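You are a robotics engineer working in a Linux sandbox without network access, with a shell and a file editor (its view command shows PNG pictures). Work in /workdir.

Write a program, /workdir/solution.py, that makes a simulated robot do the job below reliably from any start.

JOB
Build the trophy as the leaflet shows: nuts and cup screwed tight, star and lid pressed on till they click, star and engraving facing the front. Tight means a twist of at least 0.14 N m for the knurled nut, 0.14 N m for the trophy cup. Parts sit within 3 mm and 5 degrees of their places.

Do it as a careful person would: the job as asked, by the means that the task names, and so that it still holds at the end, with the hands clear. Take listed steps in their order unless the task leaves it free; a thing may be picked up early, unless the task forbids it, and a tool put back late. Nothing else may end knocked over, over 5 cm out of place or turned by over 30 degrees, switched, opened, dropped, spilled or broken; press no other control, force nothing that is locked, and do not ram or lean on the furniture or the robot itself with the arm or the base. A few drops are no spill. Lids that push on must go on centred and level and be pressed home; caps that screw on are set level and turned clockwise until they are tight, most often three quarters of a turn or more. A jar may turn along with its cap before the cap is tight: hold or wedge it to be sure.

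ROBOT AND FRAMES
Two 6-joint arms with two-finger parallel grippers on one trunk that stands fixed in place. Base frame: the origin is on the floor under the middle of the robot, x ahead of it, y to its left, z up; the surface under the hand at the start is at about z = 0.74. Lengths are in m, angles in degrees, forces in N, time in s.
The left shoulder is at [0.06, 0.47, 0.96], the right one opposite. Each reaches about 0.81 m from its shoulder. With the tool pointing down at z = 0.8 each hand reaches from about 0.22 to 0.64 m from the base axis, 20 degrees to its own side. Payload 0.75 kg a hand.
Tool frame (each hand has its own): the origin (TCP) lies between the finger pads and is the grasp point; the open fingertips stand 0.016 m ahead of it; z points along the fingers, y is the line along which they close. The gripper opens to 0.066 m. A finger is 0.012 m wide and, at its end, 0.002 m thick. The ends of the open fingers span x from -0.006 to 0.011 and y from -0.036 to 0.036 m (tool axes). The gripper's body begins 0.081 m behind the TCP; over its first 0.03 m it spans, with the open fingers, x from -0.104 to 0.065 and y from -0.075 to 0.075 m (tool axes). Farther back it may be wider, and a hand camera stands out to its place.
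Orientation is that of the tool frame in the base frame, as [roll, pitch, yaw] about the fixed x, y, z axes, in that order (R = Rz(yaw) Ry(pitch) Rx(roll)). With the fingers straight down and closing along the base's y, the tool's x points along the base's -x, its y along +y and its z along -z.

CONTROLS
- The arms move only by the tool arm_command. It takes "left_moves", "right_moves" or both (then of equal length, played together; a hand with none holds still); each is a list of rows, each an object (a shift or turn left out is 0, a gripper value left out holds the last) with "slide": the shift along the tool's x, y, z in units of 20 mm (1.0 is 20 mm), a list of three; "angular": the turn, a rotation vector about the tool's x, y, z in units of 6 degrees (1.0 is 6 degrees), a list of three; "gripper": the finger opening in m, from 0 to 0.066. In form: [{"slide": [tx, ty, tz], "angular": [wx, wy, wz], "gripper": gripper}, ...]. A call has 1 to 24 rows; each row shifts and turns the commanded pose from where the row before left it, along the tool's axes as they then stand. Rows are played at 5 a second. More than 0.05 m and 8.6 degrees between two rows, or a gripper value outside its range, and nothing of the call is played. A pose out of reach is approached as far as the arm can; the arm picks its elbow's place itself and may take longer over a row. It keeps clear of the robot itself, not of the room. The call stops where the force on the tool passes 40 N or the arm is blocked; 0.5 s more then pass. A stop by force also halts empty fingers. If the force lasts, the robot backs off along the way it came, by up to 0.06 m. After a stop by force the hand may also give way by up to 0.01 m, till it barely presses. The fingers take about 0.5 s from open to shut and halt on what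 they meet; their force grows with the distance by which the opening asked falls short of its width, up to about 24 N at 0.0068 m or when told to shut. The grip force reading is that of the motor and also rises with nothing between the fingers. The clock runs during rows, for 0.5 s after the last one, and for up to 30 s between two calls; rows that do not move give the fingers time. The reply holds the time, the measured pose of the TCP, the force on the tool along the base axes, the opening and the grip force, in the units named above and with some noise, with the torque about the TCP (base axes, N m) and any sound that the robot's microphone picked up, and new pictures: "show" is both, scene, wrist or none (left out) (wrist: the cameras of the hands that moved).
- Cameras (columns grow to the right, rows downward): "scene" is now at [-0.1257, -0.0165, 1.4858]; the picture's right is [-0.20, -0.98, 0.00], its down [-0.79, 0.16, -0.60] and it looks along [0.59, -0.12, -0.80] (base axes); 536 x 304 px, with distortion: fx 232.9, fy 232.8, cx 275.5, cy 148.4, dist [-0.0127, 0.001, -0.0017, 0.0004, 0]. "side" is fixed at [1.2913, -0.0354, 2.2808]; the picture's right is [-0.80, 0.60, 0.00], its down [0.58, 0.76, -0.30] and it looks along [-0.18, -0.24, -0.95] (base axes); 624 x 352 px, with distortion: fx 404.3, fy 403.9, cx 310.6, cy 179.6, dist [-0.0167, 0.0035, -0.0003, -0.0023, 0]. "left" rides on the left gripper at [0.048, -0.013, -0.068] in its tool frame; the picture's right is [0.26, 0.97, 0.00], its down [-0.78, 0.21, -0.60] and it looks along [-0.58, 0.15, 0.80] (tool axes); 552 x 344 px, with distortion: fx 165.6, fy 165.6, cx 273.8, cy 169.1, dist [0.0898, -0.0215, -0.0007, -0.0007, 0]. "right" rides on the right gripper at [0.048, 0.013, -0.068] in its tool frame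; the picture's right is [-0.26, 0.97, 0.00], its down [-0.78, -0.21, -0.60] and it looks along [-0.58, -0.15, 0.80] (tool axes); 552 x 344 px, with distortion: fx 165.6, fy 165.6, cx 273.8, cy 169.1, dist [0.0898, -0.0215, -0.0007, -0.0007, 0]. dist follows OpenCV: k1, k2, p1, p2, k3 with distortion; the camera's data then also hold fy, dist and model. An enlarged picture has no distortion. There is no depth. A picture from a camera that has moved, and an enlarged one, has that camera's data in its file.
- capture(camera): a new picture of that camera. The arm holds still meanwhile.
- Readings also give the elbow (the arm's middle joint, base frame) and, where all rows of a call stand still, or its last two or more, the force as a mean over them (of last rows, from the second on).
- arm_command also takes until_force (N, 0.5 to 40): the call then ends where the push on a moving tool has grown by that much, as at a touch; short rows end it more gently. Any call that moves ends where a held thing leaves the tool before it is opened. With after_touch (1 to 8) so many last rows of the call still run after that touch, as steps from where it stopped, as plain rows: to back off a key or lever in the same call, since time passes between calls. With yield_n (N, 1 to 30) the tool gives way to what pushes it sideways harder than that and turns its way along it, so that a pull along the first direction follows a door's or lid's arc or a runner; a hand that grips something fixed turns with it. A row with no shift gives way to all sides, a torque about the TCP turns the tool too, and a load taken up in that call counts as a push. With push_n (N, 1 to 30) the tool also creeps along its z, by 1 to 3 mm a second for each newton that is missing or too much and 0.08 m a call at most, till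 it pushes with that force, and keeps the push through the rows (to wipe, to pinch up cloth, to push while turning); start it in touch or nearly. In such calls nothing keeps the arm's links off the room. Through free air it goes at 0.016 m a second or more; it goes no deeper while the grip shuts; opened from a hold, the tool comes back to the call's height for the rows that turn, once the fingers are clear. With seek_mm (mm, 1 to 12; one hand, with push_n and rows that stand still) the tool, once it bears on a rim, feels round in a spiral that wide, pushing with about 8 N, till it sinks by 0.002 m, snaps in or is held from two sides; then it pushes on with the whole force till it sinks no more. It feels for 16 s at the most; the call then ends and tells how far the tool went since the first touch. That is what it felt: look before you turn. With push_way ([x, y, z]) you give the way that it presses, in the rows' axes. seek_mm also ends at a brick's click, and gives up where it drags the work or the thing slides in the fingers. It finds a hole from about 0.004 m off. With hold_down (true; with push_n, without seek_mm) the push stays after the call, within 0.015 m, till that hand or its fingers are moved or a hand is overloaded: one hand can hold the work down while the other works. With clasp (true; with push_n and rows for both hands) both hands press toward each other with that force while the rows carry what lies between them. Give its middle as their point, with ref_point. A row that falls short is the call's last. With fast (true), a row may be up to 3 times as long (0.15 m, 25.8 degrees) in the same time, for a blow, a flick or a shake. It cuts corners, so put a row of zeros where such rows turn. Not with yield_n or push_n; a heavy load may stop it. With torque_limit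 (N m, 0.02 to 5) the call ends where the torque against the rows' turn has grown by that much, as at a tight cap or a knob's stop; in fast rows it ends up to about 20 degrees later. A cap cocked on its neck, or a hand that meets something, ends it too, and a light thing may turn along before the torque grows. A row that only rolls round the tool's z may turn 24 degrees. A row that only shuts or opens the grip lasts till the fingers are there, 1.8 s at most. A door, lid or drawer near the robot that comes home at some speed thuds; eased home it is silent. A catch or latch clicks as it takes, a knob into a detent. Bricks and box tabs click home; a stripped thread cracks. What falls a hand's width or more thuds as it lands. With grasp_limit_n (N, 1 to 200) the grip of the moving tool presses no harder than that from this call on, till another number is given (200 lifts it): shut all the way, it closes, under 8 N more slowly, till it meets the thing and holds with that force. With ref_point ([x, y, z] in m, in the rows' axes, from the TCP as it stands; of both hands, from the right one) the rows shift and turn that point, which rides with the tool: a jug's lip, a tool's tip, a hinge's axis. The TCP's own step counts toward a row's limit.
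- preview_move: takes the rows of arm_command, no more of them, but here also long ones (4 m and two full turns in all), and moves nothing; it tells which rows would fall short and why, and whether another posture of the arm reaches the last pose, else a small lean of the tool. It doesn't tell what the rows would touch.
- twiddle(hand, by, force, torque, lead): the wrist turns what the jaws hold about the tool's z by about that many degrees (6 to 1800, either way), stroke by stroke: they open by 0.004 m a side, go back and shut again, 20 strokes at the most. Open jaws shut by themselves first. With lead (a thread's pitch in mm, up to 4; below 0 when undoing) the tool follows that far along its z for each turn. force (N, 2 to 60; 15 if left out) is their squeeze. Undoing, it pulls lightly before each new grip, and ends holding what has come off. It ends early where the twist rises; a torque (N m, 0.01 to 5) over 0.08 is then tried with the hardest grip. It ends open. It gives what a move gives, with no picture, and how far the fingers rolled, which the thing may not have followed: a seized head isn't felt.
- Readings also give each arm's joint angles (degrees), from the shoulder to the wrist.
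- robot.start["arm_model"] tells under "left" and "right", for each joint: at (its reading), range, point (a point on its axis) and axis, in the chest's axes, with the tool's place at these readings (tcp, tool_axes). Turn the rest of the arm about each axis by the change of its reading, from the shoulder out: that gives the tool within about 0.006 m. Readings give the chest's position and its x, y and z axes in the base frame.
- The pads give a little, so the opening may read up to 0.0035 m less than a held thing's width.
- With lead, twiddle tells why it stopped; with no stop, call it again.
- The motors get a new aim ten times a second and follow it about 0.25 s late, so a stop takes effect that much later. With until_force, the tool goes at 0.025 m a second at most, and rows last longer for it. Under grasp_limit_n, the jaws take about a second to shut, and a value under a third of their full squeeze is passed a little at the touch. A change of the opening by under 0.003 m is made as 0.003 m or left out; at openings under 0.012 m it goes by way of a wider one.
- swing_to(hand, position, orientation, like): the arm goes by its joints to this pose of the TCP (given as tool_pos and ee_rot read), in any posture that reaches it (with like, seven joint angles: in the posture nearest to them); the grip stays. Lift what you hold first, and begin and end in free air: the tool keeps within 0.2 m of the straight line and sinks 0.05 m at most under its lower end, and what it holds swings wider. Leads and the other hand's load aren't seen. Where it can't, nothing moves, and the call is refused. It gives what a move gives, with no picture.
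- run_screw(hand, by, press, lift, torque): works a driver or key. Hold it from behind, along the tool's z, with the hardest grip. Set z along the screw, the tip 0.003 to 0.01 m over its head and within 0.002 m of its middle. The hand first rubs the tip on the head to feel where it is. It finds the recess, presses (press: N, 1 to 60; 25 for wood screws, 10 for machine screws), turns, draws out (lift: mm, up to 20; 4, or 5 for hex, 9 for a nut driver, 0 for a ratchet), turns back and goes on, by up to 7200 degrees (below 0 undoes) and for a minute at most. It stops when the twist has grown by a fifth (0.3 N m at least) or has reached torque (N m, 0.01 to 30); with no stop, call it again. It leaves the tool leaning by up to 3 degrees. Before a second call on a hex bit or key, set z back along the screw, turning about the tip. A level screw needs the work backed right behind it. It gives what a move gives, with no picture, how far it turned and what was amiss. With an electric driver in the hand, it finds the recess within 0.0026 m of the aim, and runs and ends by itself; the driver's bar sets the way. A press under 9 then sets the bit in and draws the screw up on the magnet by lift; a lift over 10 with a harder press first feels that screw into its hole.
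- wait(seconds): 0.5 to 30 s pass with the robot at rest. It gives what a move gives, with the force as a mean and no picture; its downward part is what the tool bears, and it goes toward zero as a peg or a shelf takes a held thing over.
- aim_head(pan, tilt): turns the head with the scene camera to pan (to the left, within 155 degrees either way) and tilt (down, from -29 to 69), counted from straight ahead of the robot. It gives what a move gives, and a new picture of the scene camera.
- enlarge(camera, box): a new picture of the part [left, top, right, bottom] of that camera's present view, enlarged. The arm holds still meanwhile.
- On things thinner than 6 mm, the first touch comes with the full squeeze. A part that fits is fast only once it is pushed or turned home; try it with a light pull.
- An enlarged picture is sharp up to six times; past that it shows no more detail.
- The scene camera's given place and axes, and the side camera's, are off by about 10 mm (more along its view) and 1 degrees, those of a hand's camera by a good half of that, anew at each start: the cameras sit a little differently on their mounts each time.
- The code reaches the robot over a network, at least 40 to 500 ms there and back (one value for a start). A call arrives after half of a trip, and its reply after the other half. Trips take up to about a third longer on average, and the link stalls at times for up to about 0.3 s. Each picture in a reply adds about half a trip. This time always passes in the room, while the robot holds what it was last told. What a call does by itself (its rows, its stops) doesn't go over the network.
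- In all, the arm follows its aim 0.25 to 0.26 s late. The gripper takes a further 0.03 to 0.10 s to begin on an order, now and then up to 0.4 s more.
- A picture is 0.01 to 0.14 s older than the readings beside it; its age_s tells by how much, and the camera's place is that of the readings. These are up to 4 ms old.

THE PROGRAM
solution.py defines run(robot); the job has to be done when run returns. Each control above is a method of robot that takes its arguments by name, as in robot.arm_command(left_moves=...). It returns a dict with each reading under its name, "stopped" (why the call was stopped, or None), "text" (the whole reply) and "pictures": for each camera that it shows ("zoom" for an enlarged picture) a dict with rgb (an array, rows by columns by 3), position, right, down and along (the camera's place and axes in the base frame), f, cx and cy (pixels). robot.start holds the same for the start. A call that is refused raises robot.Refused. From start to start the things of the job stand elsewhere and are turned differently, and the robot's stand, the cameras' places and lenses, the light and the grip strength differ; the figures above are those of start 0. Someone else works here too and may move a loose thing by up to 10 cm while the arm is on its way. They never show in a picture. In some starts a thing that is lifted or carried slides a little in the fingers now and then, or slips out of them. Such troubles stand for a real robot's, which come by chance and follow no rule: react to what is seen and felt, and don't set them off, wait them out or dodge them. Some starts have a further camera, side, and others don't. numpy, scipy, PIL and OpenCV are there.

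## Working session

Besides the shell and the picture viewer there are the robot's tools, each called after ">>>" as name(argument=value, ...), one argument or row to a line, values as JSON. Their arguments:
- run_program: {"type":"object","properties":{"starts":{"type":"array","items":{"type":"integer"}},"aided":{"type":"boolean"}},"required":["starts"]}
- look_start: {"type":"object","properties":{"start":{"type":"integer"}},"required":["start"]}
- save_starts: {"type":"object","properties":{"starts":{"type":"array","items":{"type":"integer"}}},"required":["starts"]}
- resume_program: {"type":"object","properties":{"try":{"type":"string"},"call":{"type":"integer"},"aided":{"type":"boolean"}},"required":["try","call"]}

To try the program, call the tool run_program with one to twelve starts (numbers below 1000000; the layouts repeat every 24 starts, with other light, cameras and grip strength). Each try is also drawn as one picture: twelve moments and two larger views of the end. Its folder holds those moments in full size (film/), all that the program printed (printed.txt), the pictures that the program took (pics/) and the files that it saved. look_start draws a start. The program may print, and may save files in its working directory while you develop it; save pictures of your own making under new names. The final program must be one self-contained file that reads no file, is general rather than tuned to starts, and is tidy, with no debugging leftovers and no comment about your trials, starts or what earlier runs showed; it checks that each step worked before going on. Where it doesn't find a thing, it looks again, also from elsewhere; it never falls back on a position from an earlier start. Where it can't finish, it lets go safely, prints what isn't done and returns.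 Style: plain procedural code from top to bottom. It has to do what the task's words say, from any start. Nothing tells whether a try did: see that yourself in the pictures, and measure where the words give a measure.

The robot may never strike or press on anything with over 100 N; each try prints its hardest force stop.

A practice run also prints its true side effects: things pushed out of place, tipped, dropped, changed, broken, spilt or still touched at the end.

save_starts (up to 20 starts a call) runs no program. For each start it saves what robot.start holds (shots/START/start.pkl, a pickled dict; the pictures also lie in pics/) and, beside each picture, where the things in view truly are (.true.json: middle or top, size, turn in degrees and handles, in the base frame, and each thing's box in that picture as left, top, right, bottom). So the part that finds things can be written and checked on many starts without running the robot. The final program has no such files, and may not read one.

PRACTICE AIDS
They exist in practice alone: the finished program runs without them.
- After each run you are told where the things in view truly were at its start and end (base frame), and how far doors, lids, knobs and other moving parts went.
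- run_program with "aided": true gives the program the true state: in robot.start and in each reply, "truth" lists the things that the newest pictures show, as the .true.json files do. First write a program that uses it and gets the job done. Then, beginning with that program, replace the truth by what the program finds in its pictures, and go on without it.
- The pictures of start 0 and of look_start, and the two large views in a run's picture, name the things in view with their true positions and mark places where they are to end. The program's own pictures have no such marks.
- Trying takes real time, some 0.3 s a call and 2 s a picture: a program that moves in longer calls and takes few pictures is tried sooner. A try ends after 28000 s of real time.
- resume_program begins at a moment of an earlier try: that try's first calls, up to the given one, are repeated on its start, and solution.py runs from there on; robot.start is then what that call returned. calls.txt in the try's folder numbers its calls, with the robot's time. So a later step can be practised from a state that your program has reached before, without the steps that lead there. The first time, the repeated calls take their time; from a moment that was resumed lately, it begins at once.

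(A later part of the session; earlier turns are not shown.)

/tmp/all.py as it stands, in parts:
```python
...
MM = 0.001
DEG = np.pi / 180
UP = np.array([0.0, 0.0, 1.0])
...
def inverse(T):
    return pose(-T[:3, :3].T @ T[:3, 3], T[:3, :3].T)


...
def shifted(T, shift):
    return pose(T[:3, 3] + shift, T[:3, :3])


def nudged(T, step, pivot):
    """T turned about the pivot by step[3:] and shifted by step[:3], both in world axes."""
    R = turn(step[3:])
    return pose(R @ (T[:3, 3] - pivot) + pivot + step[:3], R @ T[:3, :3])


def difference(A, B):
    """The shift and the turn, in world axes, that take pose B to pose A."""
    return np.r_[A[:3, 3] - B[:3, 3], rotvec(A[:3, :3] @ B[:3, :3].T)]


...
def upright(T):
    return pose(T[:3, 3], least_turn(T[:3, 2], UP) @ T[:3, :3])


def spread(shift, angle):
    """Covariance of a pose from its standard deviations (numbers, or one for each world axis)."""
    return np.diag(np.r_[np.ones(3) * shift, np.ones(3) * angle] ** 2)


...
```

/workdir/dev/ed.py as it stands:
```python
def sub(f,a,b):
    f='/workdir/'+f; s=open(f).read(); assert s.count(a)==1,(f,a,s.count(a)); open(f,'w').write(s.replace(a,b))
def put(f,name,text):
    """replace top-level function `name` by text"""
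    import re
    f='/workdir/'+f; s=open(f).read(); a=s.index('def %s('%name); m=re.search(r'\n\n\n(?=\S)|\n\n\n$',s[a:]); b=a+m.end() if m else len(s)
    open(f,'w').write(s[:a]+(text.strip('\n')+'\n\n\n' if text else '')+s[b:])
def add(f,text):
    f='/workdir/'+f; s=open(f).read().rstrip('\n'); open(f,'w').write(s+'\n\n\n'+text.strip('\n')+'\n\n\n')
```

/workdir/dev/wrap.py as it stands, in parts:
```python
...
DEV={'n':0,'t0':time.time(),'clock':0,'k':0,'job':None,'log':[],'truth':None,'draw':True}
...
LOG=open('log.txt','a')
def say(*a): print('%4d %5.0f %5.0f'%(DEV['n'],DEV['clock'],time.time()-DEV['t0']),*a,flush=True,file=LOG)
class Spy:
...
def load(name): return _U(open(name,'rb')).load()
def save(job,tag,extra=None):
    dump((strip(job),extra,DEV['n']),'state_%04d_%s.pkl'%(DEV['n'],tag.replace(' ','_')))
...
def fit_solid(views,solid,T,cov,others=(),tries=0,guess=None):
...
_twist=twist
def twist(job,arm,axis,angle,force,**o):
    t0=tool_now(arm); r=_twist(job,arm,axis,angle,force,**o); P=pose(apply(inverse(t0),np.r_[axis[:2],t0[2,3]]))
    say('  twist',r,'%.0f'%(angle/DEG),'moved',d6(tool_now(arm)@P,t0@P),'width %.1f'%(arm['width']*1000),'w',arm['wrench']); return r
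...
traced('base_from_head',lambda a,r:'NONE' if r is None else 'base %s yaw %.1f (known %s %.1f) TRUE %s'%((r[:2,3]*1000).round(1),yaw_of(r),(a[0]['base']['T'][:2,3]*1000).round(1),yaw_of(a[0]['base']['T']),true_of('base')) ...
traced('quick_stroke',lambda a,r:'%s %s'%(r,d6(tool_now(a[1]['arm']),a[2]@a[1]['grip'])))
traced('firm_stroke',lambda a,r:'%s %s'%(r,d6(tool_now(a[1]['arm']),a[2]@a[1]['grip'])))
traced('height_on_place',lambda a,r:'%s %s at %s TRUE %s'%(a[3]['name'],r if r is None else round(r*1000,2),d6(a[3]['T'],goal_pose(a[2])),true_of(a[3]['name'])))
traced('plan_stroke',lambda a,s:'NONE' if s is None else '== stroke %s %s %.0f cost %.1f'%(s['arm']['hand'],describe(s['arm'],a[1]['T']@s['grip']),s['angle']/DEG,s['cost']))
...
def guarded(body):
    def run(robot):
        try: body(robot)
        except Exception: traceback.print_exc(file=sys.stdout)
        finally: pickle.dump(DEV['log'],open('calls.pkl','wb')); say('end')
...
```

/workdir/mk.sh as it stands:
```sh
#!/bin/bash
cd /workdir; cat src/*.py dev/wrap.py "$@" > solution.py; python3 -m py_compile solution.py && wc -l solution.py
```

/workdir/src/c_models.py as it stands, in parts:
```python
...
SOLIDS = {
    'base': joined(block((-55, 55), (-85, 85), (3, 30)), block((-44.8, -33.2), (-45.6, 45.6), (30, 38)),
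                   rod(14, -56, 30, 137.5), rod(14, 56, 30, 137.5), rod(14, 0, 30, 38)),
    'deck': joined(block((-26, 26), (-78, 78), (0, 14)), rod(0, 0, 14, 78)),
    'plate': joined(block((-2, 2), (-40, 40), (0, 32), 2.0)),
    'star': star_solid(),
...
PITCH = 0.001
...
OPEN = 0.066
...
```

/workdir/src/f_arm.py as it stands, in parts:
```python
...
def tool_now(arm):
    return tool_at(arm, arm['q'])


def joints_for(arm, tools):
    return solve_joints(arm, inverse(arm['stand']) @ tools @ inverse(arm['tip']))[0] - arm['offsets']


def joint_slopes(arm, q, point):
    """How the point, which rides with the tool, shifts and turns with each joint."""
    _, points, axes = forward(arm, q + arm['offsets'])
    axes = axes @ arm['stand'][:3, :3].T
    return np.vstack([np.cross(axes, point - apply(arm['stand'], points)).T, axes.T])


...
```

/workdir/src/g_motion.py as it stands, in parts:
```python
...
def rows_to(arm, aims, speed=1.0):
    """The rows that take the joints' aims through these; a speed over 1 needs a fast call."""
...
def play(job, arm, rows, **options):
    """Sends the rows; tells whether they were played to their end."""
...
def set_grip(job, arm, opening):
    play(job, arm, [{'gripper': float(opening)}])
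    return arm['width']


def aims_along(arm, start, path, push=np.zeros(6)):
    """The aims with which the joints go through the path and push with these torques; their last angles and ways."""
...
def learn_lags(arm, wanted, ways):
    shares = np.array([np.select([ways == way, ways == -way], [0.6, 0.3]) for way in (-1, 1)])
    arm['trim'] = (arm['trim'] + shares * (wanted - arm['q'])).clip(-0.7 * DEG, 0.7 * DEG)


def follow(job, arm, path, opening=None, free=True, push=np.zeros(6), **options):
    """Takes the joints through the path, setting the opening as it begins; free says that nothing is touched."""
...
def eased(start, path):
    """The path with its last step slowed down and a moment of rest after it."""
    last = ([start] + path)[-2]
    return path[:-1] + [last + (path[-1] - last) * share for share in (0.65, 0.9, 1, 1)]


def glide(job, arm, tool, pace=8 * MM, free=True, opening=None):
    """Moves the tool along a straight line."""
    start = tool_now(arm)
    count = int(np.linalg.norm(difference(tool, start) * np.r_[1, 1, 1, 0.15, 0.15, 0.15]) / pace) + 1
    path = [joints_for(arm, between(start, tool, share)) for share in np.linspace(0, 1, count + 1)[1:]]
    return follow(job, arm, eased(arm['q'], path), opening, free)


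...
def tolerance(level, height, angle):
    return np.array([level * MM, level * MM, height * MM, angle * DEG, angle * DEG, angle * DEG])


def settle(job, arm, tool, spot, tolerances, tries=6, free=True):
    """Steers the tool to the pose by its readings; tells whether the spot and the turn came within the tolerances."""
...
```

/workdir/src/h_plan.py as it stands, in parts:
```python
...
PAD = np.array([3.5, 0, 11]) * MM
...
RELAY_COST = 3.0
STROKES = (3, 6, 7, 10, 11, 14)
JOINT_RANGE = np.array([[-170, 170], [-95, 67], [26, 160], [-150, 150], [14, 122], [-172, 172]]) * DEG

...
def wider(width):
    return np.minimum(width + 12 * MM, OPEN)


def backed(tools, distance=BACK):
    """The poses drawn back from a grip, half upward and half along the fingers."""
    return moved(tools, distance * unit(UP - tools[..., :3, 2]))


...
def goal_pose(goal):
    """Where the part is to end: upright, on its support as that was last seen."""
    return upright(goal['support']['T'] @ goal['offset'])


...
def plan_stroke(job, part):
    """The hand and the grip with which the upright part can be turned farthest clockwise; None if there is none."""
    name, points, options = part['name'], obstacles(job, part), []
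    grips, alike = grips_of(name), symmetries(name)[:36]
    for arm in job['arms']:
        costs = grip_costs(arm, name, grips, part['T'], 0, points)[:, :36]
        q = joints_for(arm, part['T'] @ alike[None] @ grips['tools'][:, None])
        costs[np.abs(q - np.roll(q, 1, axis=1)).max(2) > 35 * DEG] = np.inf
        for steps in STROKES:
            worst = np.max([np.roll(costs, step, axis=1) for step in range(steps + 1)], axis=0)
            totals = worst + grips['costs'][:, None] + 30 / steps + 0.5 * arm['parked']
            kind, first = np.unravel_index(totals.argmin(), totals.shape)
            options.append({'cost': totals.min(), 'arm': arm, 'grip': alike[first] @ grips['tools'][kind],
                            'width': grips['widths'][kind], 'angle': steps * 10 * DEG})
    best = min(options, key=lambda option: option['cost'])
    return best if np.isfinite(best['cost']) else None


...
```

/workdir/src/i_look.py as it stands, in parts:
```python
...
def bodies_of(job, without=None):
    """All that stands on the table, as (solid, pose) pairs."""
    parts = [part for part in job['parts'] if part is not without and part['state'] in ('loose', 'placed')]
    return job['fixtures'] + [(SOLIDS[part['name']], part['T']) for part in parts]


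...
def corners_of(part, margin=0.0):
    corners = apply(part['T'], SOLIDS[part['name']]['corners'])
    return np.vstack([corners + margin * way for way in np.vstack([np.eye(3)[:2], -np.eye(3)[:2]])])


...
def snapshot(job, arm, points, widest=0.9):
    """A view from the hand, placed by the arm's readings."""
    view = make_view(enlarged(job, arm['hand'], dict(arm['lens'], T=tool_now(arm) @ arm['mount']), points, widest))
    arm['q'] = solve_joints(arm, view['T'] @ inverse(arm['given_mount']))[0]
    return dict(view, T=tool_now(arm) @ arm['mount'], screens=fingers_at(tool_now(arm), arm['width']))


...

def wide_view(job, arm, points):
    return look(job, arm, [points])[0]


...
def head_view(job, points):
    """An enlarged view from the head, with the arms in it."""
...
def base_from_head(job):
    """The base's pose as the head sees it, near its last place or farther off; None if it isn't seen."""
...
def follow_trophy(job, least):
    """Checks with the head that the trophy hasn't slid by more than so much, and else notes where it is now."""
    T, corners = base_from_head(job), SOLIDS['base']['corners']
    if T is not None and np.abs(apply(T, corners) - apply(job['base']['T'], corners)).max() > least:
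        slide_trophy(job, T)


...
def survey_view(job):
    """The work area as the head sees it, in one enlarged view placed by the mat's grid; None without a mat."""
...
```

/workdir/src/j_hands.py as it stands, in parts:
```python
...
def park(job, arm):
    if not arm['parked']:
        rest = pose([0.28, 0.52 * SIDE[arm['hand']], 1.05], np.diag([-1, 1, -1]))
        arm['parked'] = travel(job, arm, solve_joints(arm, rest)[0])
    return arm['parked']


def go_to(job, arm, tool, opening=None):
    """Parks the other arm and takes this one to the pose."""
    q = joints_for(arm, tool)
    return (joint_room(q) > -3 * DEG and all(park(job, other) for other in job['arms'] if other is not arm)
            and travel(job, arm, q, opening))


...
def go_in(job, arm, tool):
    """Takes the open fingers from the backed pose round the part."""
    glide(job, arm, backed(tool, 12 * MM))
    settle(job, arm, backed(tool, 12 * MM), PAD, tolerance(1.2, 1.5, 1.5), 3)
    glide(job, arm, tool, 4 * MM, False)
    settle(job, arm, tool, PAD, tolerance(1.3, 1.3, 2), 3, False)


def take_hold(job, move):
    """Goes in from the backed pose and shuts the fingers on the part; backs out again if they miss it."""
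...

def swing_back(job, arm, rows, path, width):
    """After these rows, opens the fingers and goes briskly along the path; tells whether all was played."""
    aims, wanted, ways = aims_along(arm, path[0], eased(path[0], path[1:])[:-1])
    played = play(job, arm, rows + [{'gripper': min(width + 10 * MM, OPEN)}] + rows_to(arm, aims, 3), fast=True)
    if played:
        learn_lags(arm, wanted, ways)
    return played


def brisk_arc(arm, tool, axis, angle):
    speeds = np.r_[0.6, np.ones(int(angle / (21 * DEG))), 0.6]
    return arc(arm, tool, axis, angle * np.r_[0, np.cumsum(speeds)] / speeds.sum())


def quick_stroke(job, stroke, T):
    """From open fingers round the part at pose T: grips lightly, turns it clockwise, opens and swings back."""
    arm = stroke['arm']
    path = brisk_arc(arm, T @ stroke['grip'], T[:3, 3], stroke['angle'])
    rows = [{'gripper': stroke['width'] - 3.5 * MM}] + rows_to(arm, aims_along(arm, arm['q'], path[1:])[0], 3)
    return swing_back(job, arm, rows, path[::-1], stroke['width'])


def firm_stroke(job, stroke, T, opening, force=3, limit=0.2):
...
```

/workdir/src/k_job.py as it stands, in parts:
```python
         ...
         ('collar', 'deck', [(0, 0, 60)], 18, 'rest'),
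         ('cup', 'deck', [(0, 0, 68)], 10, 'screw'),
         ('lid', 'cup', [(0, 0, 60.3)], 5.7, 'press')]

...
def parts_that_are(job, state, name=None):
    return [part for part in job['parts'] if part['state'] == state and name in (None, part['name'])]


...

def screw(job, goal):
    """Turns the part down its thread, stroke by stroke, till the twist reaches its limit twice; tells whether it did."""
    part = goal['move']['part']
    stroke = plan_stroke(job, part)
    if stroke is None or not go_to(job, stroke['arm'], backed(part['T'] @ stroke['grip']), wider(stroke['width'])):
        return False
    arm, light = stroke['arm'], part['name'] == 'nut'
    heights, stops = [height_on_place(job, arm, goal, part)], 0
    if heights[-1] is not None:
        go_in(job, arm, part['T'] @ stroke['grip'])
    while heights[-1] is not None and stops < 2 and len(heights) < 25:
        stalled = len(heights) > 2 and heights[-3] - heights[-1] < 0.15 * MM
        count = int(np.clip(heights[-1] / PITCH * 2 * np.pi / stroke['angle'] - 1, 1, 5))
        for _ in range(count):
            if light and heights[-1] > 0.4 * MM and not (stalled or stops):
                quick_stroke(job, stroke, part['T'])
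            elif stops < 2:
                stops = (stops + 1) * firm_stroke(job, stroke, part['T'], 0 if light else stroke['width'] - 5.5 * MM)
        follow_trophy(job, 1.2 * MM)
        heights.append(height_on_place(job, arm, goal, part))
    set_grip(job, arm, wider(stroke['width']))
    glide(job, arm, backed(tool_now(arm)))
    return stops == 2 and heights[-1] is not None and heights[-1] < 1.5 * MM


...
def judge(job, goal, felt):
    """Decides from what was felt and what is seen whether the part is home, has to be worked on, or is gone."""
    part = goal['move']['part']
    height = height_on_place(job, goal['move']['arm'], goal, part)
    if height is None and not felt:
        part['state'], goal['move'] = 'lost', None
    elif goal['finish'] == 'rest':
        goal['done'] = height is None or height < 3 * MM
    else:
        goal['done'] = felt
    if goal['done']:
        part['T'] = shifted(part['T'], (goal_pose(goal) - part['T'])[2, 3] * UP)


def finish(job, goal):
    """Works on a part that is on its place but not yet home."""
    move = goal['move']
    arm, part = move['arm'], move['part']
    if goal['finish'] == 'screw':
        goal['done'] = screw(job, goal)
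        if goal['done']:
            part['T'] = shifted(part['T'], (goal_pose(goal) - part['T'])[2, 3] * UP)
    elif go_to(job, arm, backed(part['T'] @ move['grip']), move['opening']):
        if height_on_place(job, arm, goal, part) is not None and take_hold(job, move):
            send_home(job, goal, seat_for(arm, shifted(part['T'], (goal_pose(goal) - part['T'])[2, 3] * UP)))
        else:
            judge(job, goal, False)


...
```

```bash
cd /workdir; cat > /tmp/edit3.py <<'E'
from ed import *
put('src/j_hands.py','twist','''
def pushes(arm, path, point, force):
    """The joints' torques with which the point pushes down along the path."""
    return np.array([joint_slopes(arm, q, point).T @ np.r_[-force * UP, 0, 0, 0] for q in path])


def twist(job, arm, axis, angle, force, pace=7 * DEG, **options):
    """Turns the gripped part clockwise while pushing it down; tells whether the turn went to its end."""
    path = arc(arm, tool_now(arm), axis, angle, pace)[1:]
    return follow(job, arm, path, None, False, pushes(arm, path, axis, force), **options)
''')
put('src/j_hands.py','arc','''
def arc(arm, tool, axis, angle, pace):
    """Joint angles that take the tool clockwise round the upright axis through the point, gently at both ends."""
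    speeds = np.r_[0.6, np.ones(int(angle / pace)), 0.6]
    angles = angle * np.r_[0, np.cumsum(speeds)] / speeds.sum()
    return [joints_for(arm, nudged(tool, np.r_[0, 0, 0, -turned * UP], axis)) for turned in angles]
''')
put('src/j_hands.py','brisk_arc','')
put('src/j_hands.py','swing_back','''
def swing_back(job, stroke, T, rows, angle):
    """After these rows, which end so far round the part at pose T, opens the fingers and swings briskly back."""
    arm = stroke['arm']
    path = arc(arm, T @ stroke['grip'], T[:3, 3], angle, 21 * DEG)[::-1]
    aims, wanted, ways = aims_along(arm, path[0], eased(path[0], path[1:])[:-1])
    rows = rows + [{'gripper': min(stroke['width'] + 10 * MM, OPEN)}] + rows_to(arm, aims, 3)
    if play(job, arm, rows, fast=True):
        learn_lags(arm, wanted, ways)
    else:
        set_grip(job, arm, wider(stroke['width']))
        glide(job, arm, T @ stroke['grip'])
''')
put('src/j_hands.py','quick_stroke','''
def quick_stroke(job, stroke, T):
    """From open fingers round the part at pose T: grips it lightly, turns it clockwise, opens and swings back."""
    arm, axis = stroke['arm'], T[:3, 3]
    path = arc(arm, T @ stroke['grip'], axis, stroke['angle'], stroke['pace'])[1:]
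    aims = aims_along(arm, arm['q'], path, pushes(arm, path, axis, stroke['push']))[0]
    swing_back(job, stroke, T, [{'gripper': stroke['light']}] + rows_to(arm, aims, 3), stroke['angle'])
''')
put('src/j_hands.py','firm_stroke','''
def firm_stroke(job, stroke, T, limit=0.2, last=8):
    """A slow stroke that ends where the twist reaches its limit; tells whether it did.

    The stop lets the hand spring back, so a last short twist follows it."""
    arm, tool, axis = stroke['arm'], T @ stroke['grip'], T[:3, 3]
    settle(job, arm, tool, PAD, tolerance(1.1, 1.5, 2), 2)
    set_grip(job, arm, stroke['firm'])
    twist(job, arm, axis, stroke['angle'], 2, torque_limit=limit)
    tight = 'torque' in arm['stop']
    if tight and last:
        twist(job, arm, axis, last * DEG, 2, 3 * DEG)
    swing_back(job, stroke, T, [], max(difference(tool, tool_now(arm))[5], 0))
    return tight
''')
sub('src/h_plan.py',"STROKES = (3, 6, 7, 10, 11, 14)\n","""STROKES = (4, 7, 11, 14)
# For what is screwed on: the openings of a light and a firm grip, the turn per row and the push of a quick stroke,
# and the height over the seat from which the strokes are firm.
SCREWS = {'nut': {'light': 20.7 * MM, 'firm': 0.0, 'pace': 21 * DEG, 'push': 0.0, 'near': 0.45 * MM},
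          'cup': {'light': 49.5 * MM, 'firm': 49.5 * MM, 'pace': 9 * DEG, 'push': 2.0, 'near': 1.5 * MM}}
""")
sub('src/h_plan.py',"    return best if np.isfinite(best['cost']) else None\n","    return dict(best, **SCREWS[name]) if np.isfinite(best['cost']) else None\n")
put('src/i_look.py','height_on_place','''
def height_on_place(job, view, goal, part):
    """Measures the part on its place, in the hand's view or else with the head; gives its height over the seat."""
    solid, others = SOLIDS[part['name']], bodies_of(job, part)
    for from_hand in (True, False):
        views = [view if from_hand else head_view(job, corners_of(part, 0.02))]
        fit = fit_solid(views, solid, part['T'], spread([1.5 * MM, 1.5 * MM, 2.5 * MM], 0.7 * DEG), others, 500)
        if fit['share'] > 0.55 and fit['count'] > 40:
            part['T'] = upright(fit['T'])
            return (part['T'] - goal_pose(goal))[2, 3]
    return None
''')
sub('src/i_look.py',"def wide_view(job, arm, points):","def hand_view(job, arm, points):")
sub('src/j_hands.py',"wide_view(","hand_view("); sub('src/k_job.py',"wide_view(","hand_view(")
put('src/k_job.py','screw','''
def screw(job, goal):
    """Turns the part down its thread, stroke by stroke, till the twist reaches its limit; tells whether it did."""
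    part = goal['move']['part']
    stroke = plan_stroke(job, part)
    if stroke is None or not go_to(job, stroke['arm'], backed(part['T'] @ stroke['grip']), wider(stroke['width'])):
        return False
    arm, tight = stroke['arm'], False
    heights = [height_on_place(job, hand_view(job, arm, corners_of(part, 0.02)), goal, part)]
    if heights[-1] is None:
        return False
    go_in(job, arm, part['T'] @ stroke['grip'])
    while heights[-1] is not None and not tight and len(heights) < 30:
        stalled = len(heights) > 2 and heights[-3] - heights[-1] < 0.15 * MM
        if heights[-1] > stroke['near'] and not stalled:
            for _ in range(int(np.clip((heights[-1] - stroke['near']) / PITCH * 2 * np.pi / stroke['angle'], 1, 6))):
                quick_stroke(job, stroke, part['T'])
            follow_trophy(job, 1.2 * MM)
        else:
            tight = firm_stroke(job, stroke, part['T'])
        heights.append(height_on_place(job, snapshot(job, arm, corners_of(part, 0.02)), goal, part))
    glide(job, arm, backed(tool_now(arm)), opening=wider(stroke['width']))
    return tight and heights[-1] is not None and heights[-1] < 2.2 * MM
''')
sub('src/k_job.py',"    height = height_on_place(job, goal['move']['arm'], goal, part)","    height = height_on_place(job, hand_view(job, goal['move']['arm'], corners_of(part, 0.02)), goal, part)")
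sub('src/k_job.py',"        if height_on_place(job, arm, goal, part) is not None and take_hold(job, move):","        view = hand_view(job, arm, corners_of(part, 0.02))\n        if height_on_place(job, view, goal, part) is not None and take_hold(job, move):")
sub('src/k_job.py',"[(0, 0, 68)], 10, 'screw')","[(0, 0, 68)], 10.8, 'screw')")
sub('src/k_job.py',"[(0, 0, 60.3)], 5.7, 'press')","[(0, 0, 60.3)], 7.2, 'press')")
sub('dev/wrap.py',"def twist(job,arm,axis,angle,force,**o):\n    t0=tool_now(arm); r=_twist(job,arm,axis,angle,force,**o)","def twist(job,arm,axis,angle,*a,**o):\n    t0=tool_now(arm); r=_twist(job,arm,axis,angle,*a,**o)")
sub('dev/wrap.py',"except Exception: traceback.print_exc(file=sys.stdout)","except Exception: traceback.print_exc(file=sys.stdout); traceback.print_exc(file=LOG)")
E
./py /tmp/edit3.py
cat > dev/x10.py <<'E'
@guarded
def run(robot):
    job,hand,_,_=load('/workdir/runs/026_start9/look_0412.pkl'); job['robot']=Spy(robot); DEV['n']=412
    job['blanks']=[]
    for a in job['arms']: a['stop']=''
    for g in job['goals']: g['move']=None
    stands=[a['stand'] for a in job['arms']]
    for a in job['arms']: park(job,a)
    survey_view(job)
    for a,s in zip(job['arms'],stands): a['stand']=s
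    base=job['base']; seen=base_from_head(job)
    for key in ('T','correction'): job['head'][key]=base['T']@inverse(upright(seen))@job['head'][key]
    cupgoal=[g for g in job['goals'] if g['name']=='cup'][0]; cup=[p for p in job['parts'] if p['name']=='cup'][0]
    cupgoal['move']={'part':cup}; cup['T']=shifted(goal_pose(cupgoal),6.3*MM*UP)
    def start(goal,part):
        s=plan_stroke(job,part); arm=s['arm']
        go_to(job,arm,backed(part['T']@s['grip']),wider(s['width'])); height_on_place(job,hand_view(job,arm,corners_of(part,.02)),goal,part); go_in(job,arm,part['T']@s['grip']); return s,arm
    def check(arm,goal,part): follow_trophy(job,1.2*MM); height_on_place(job,snapshot(job,arm,corners_of(part,.02)),goal,part)
    nut=parts_that_are(job,'placed','nut')[0]; goal=min([g for g in job['goals'] if g['name']=='nut'],key=lambda g:np.linalg.norm((nut['T']-goal_pose(g))[:3,3]))
    s,arm=start(goal,nut)
    for opening,limit,last in ((.034,.05,0),(.034,.1,0),(0,.15,0),(0,.2,8),(0,.3,0),(0,.4,0),(0,.6,0),(0,.2,8)):
        say('== LADDER',opening,limit,last); firm_stroke(job,dict(s,angle=30*DEG,firm=opening),nut['T'],limit,last); check(arm,goal,nut)
    glide(job,arm,backed(tool_now(arm)))
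    cupgoal['done']=screw(job,cupgoal); save(job,'cup')
    s,arm=start(cupgoal,cup)
    for opening,limit,last in ((.0495,.2,0),(.0495,.2,8),(.0495,.3,0),(.0495,.5,0),(.0495,4,0),(0,.4,0),(0,.7,0),(0,1.2,0),(0,4,0)):
        say('== STRIP',opening,limit,last); firm_stroke(job,dict(s,angle=30*DEG,firm=opening),cup['T'],limit,last); check(arm,cupgoal,cup)
    glide(job,arm,backed(tool_now(arm)))
E
./mk.sh dev/x10.py
```

```text
2185 solution.py
```

>>> resume_program(
  try="026_start9",
  call=412,
  aided=true,
)

```text
start 9: the program ran to its end; ended at 1231 s after 215 calls; force stops 0; side effects: none; picture: runs/029_start9/film.png
truly, at the start (base frame, m): wide column foot middle [0.448, -0.038, 0.758], turned -70.0 degrees; tall column middle [0.447, 0.266, 0.787], turned -65.0 degrees; wide column foot middle [0.554, -0.15, 0.758], turned -167.0 degrees; tall column middle [0.653, 0.164, 0.787], turned 117.0 degrees; upper deck middle [0.69, 0.325, 0.799], turned -90.0 degrees; small riser middle [0.529, -0.302, 0.759], turned -159.0 degrees; short column middle [0.486, -0.357, 0.768], turned -89.0 degrees; flat collar middle [0.634, -0.39, 0.756], turned -2.0 degrees; engraved plate middle [0.595, 0.335, 0.768], turned -90.0 degrees; knurled nut middle [0.5, 0.285, 0.758], turned -90.0 degrees; knurled nut middle [0.5, -0.215, 0.758], turned -90.0 degrees; star ornament middle [0.415, 0.067, 0.755], turned -93.0 degrees; trophy cup middle [0.695, -0.165, 0.785], turned -90.0 degrees; trophy lid middle [0.685, -0.252, 0.771], turned 147.0 degrees; trophy base middle [0.56, 0.035, 0.821], turned -90.0 degrees
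truly, at the end (base frame, m): wide column foot middle [0.568, 0.076, 0.788], turned -114.0 degrees; tall column middle [0.569, 0.076, 0.829], turned -156.0 degrees; wide column foot middle [0.535, -0.032, 0.788], turned -122.0 degrees; tall column middle [0.536, -0.032, 0.829], turned 128.0 degrees; upper deck middle [0.552, 0.022, 0.903], turned -107.0 degrees; small riser middle [0.551, 0.022, 0.885], turned -87.0 degrees; short column middle [0.551, 0.022, 0.908], turned -133.0 degrees; flat collar middle [0.551, 0.021, 0.928], turned 45.0 degrees; engraved plate middle [0.5, 0.037, 0.798], turned -107.0 degrees; knurled nut middle [0.5, 0.285, 0.758], turned -90.0 degrees; knurled nut middle [0.536, -0.032, 0.884], turned 24.0 degrees; star ornament middle [0.553, 0.022, 0.813], turned 69.0 degrees; trophy cup middle [0.552, 0.022, 0.965], turned 45.0 degrees; trophy lid middle [0.685, -0.252, 0.771], turned 147.0 degrees; trophy base middle [0.539, 0.026, 0.821], turned -107.0 degrees; red job board middle [0.705, 0.035, 0.75], turned -90.0 degrees
```

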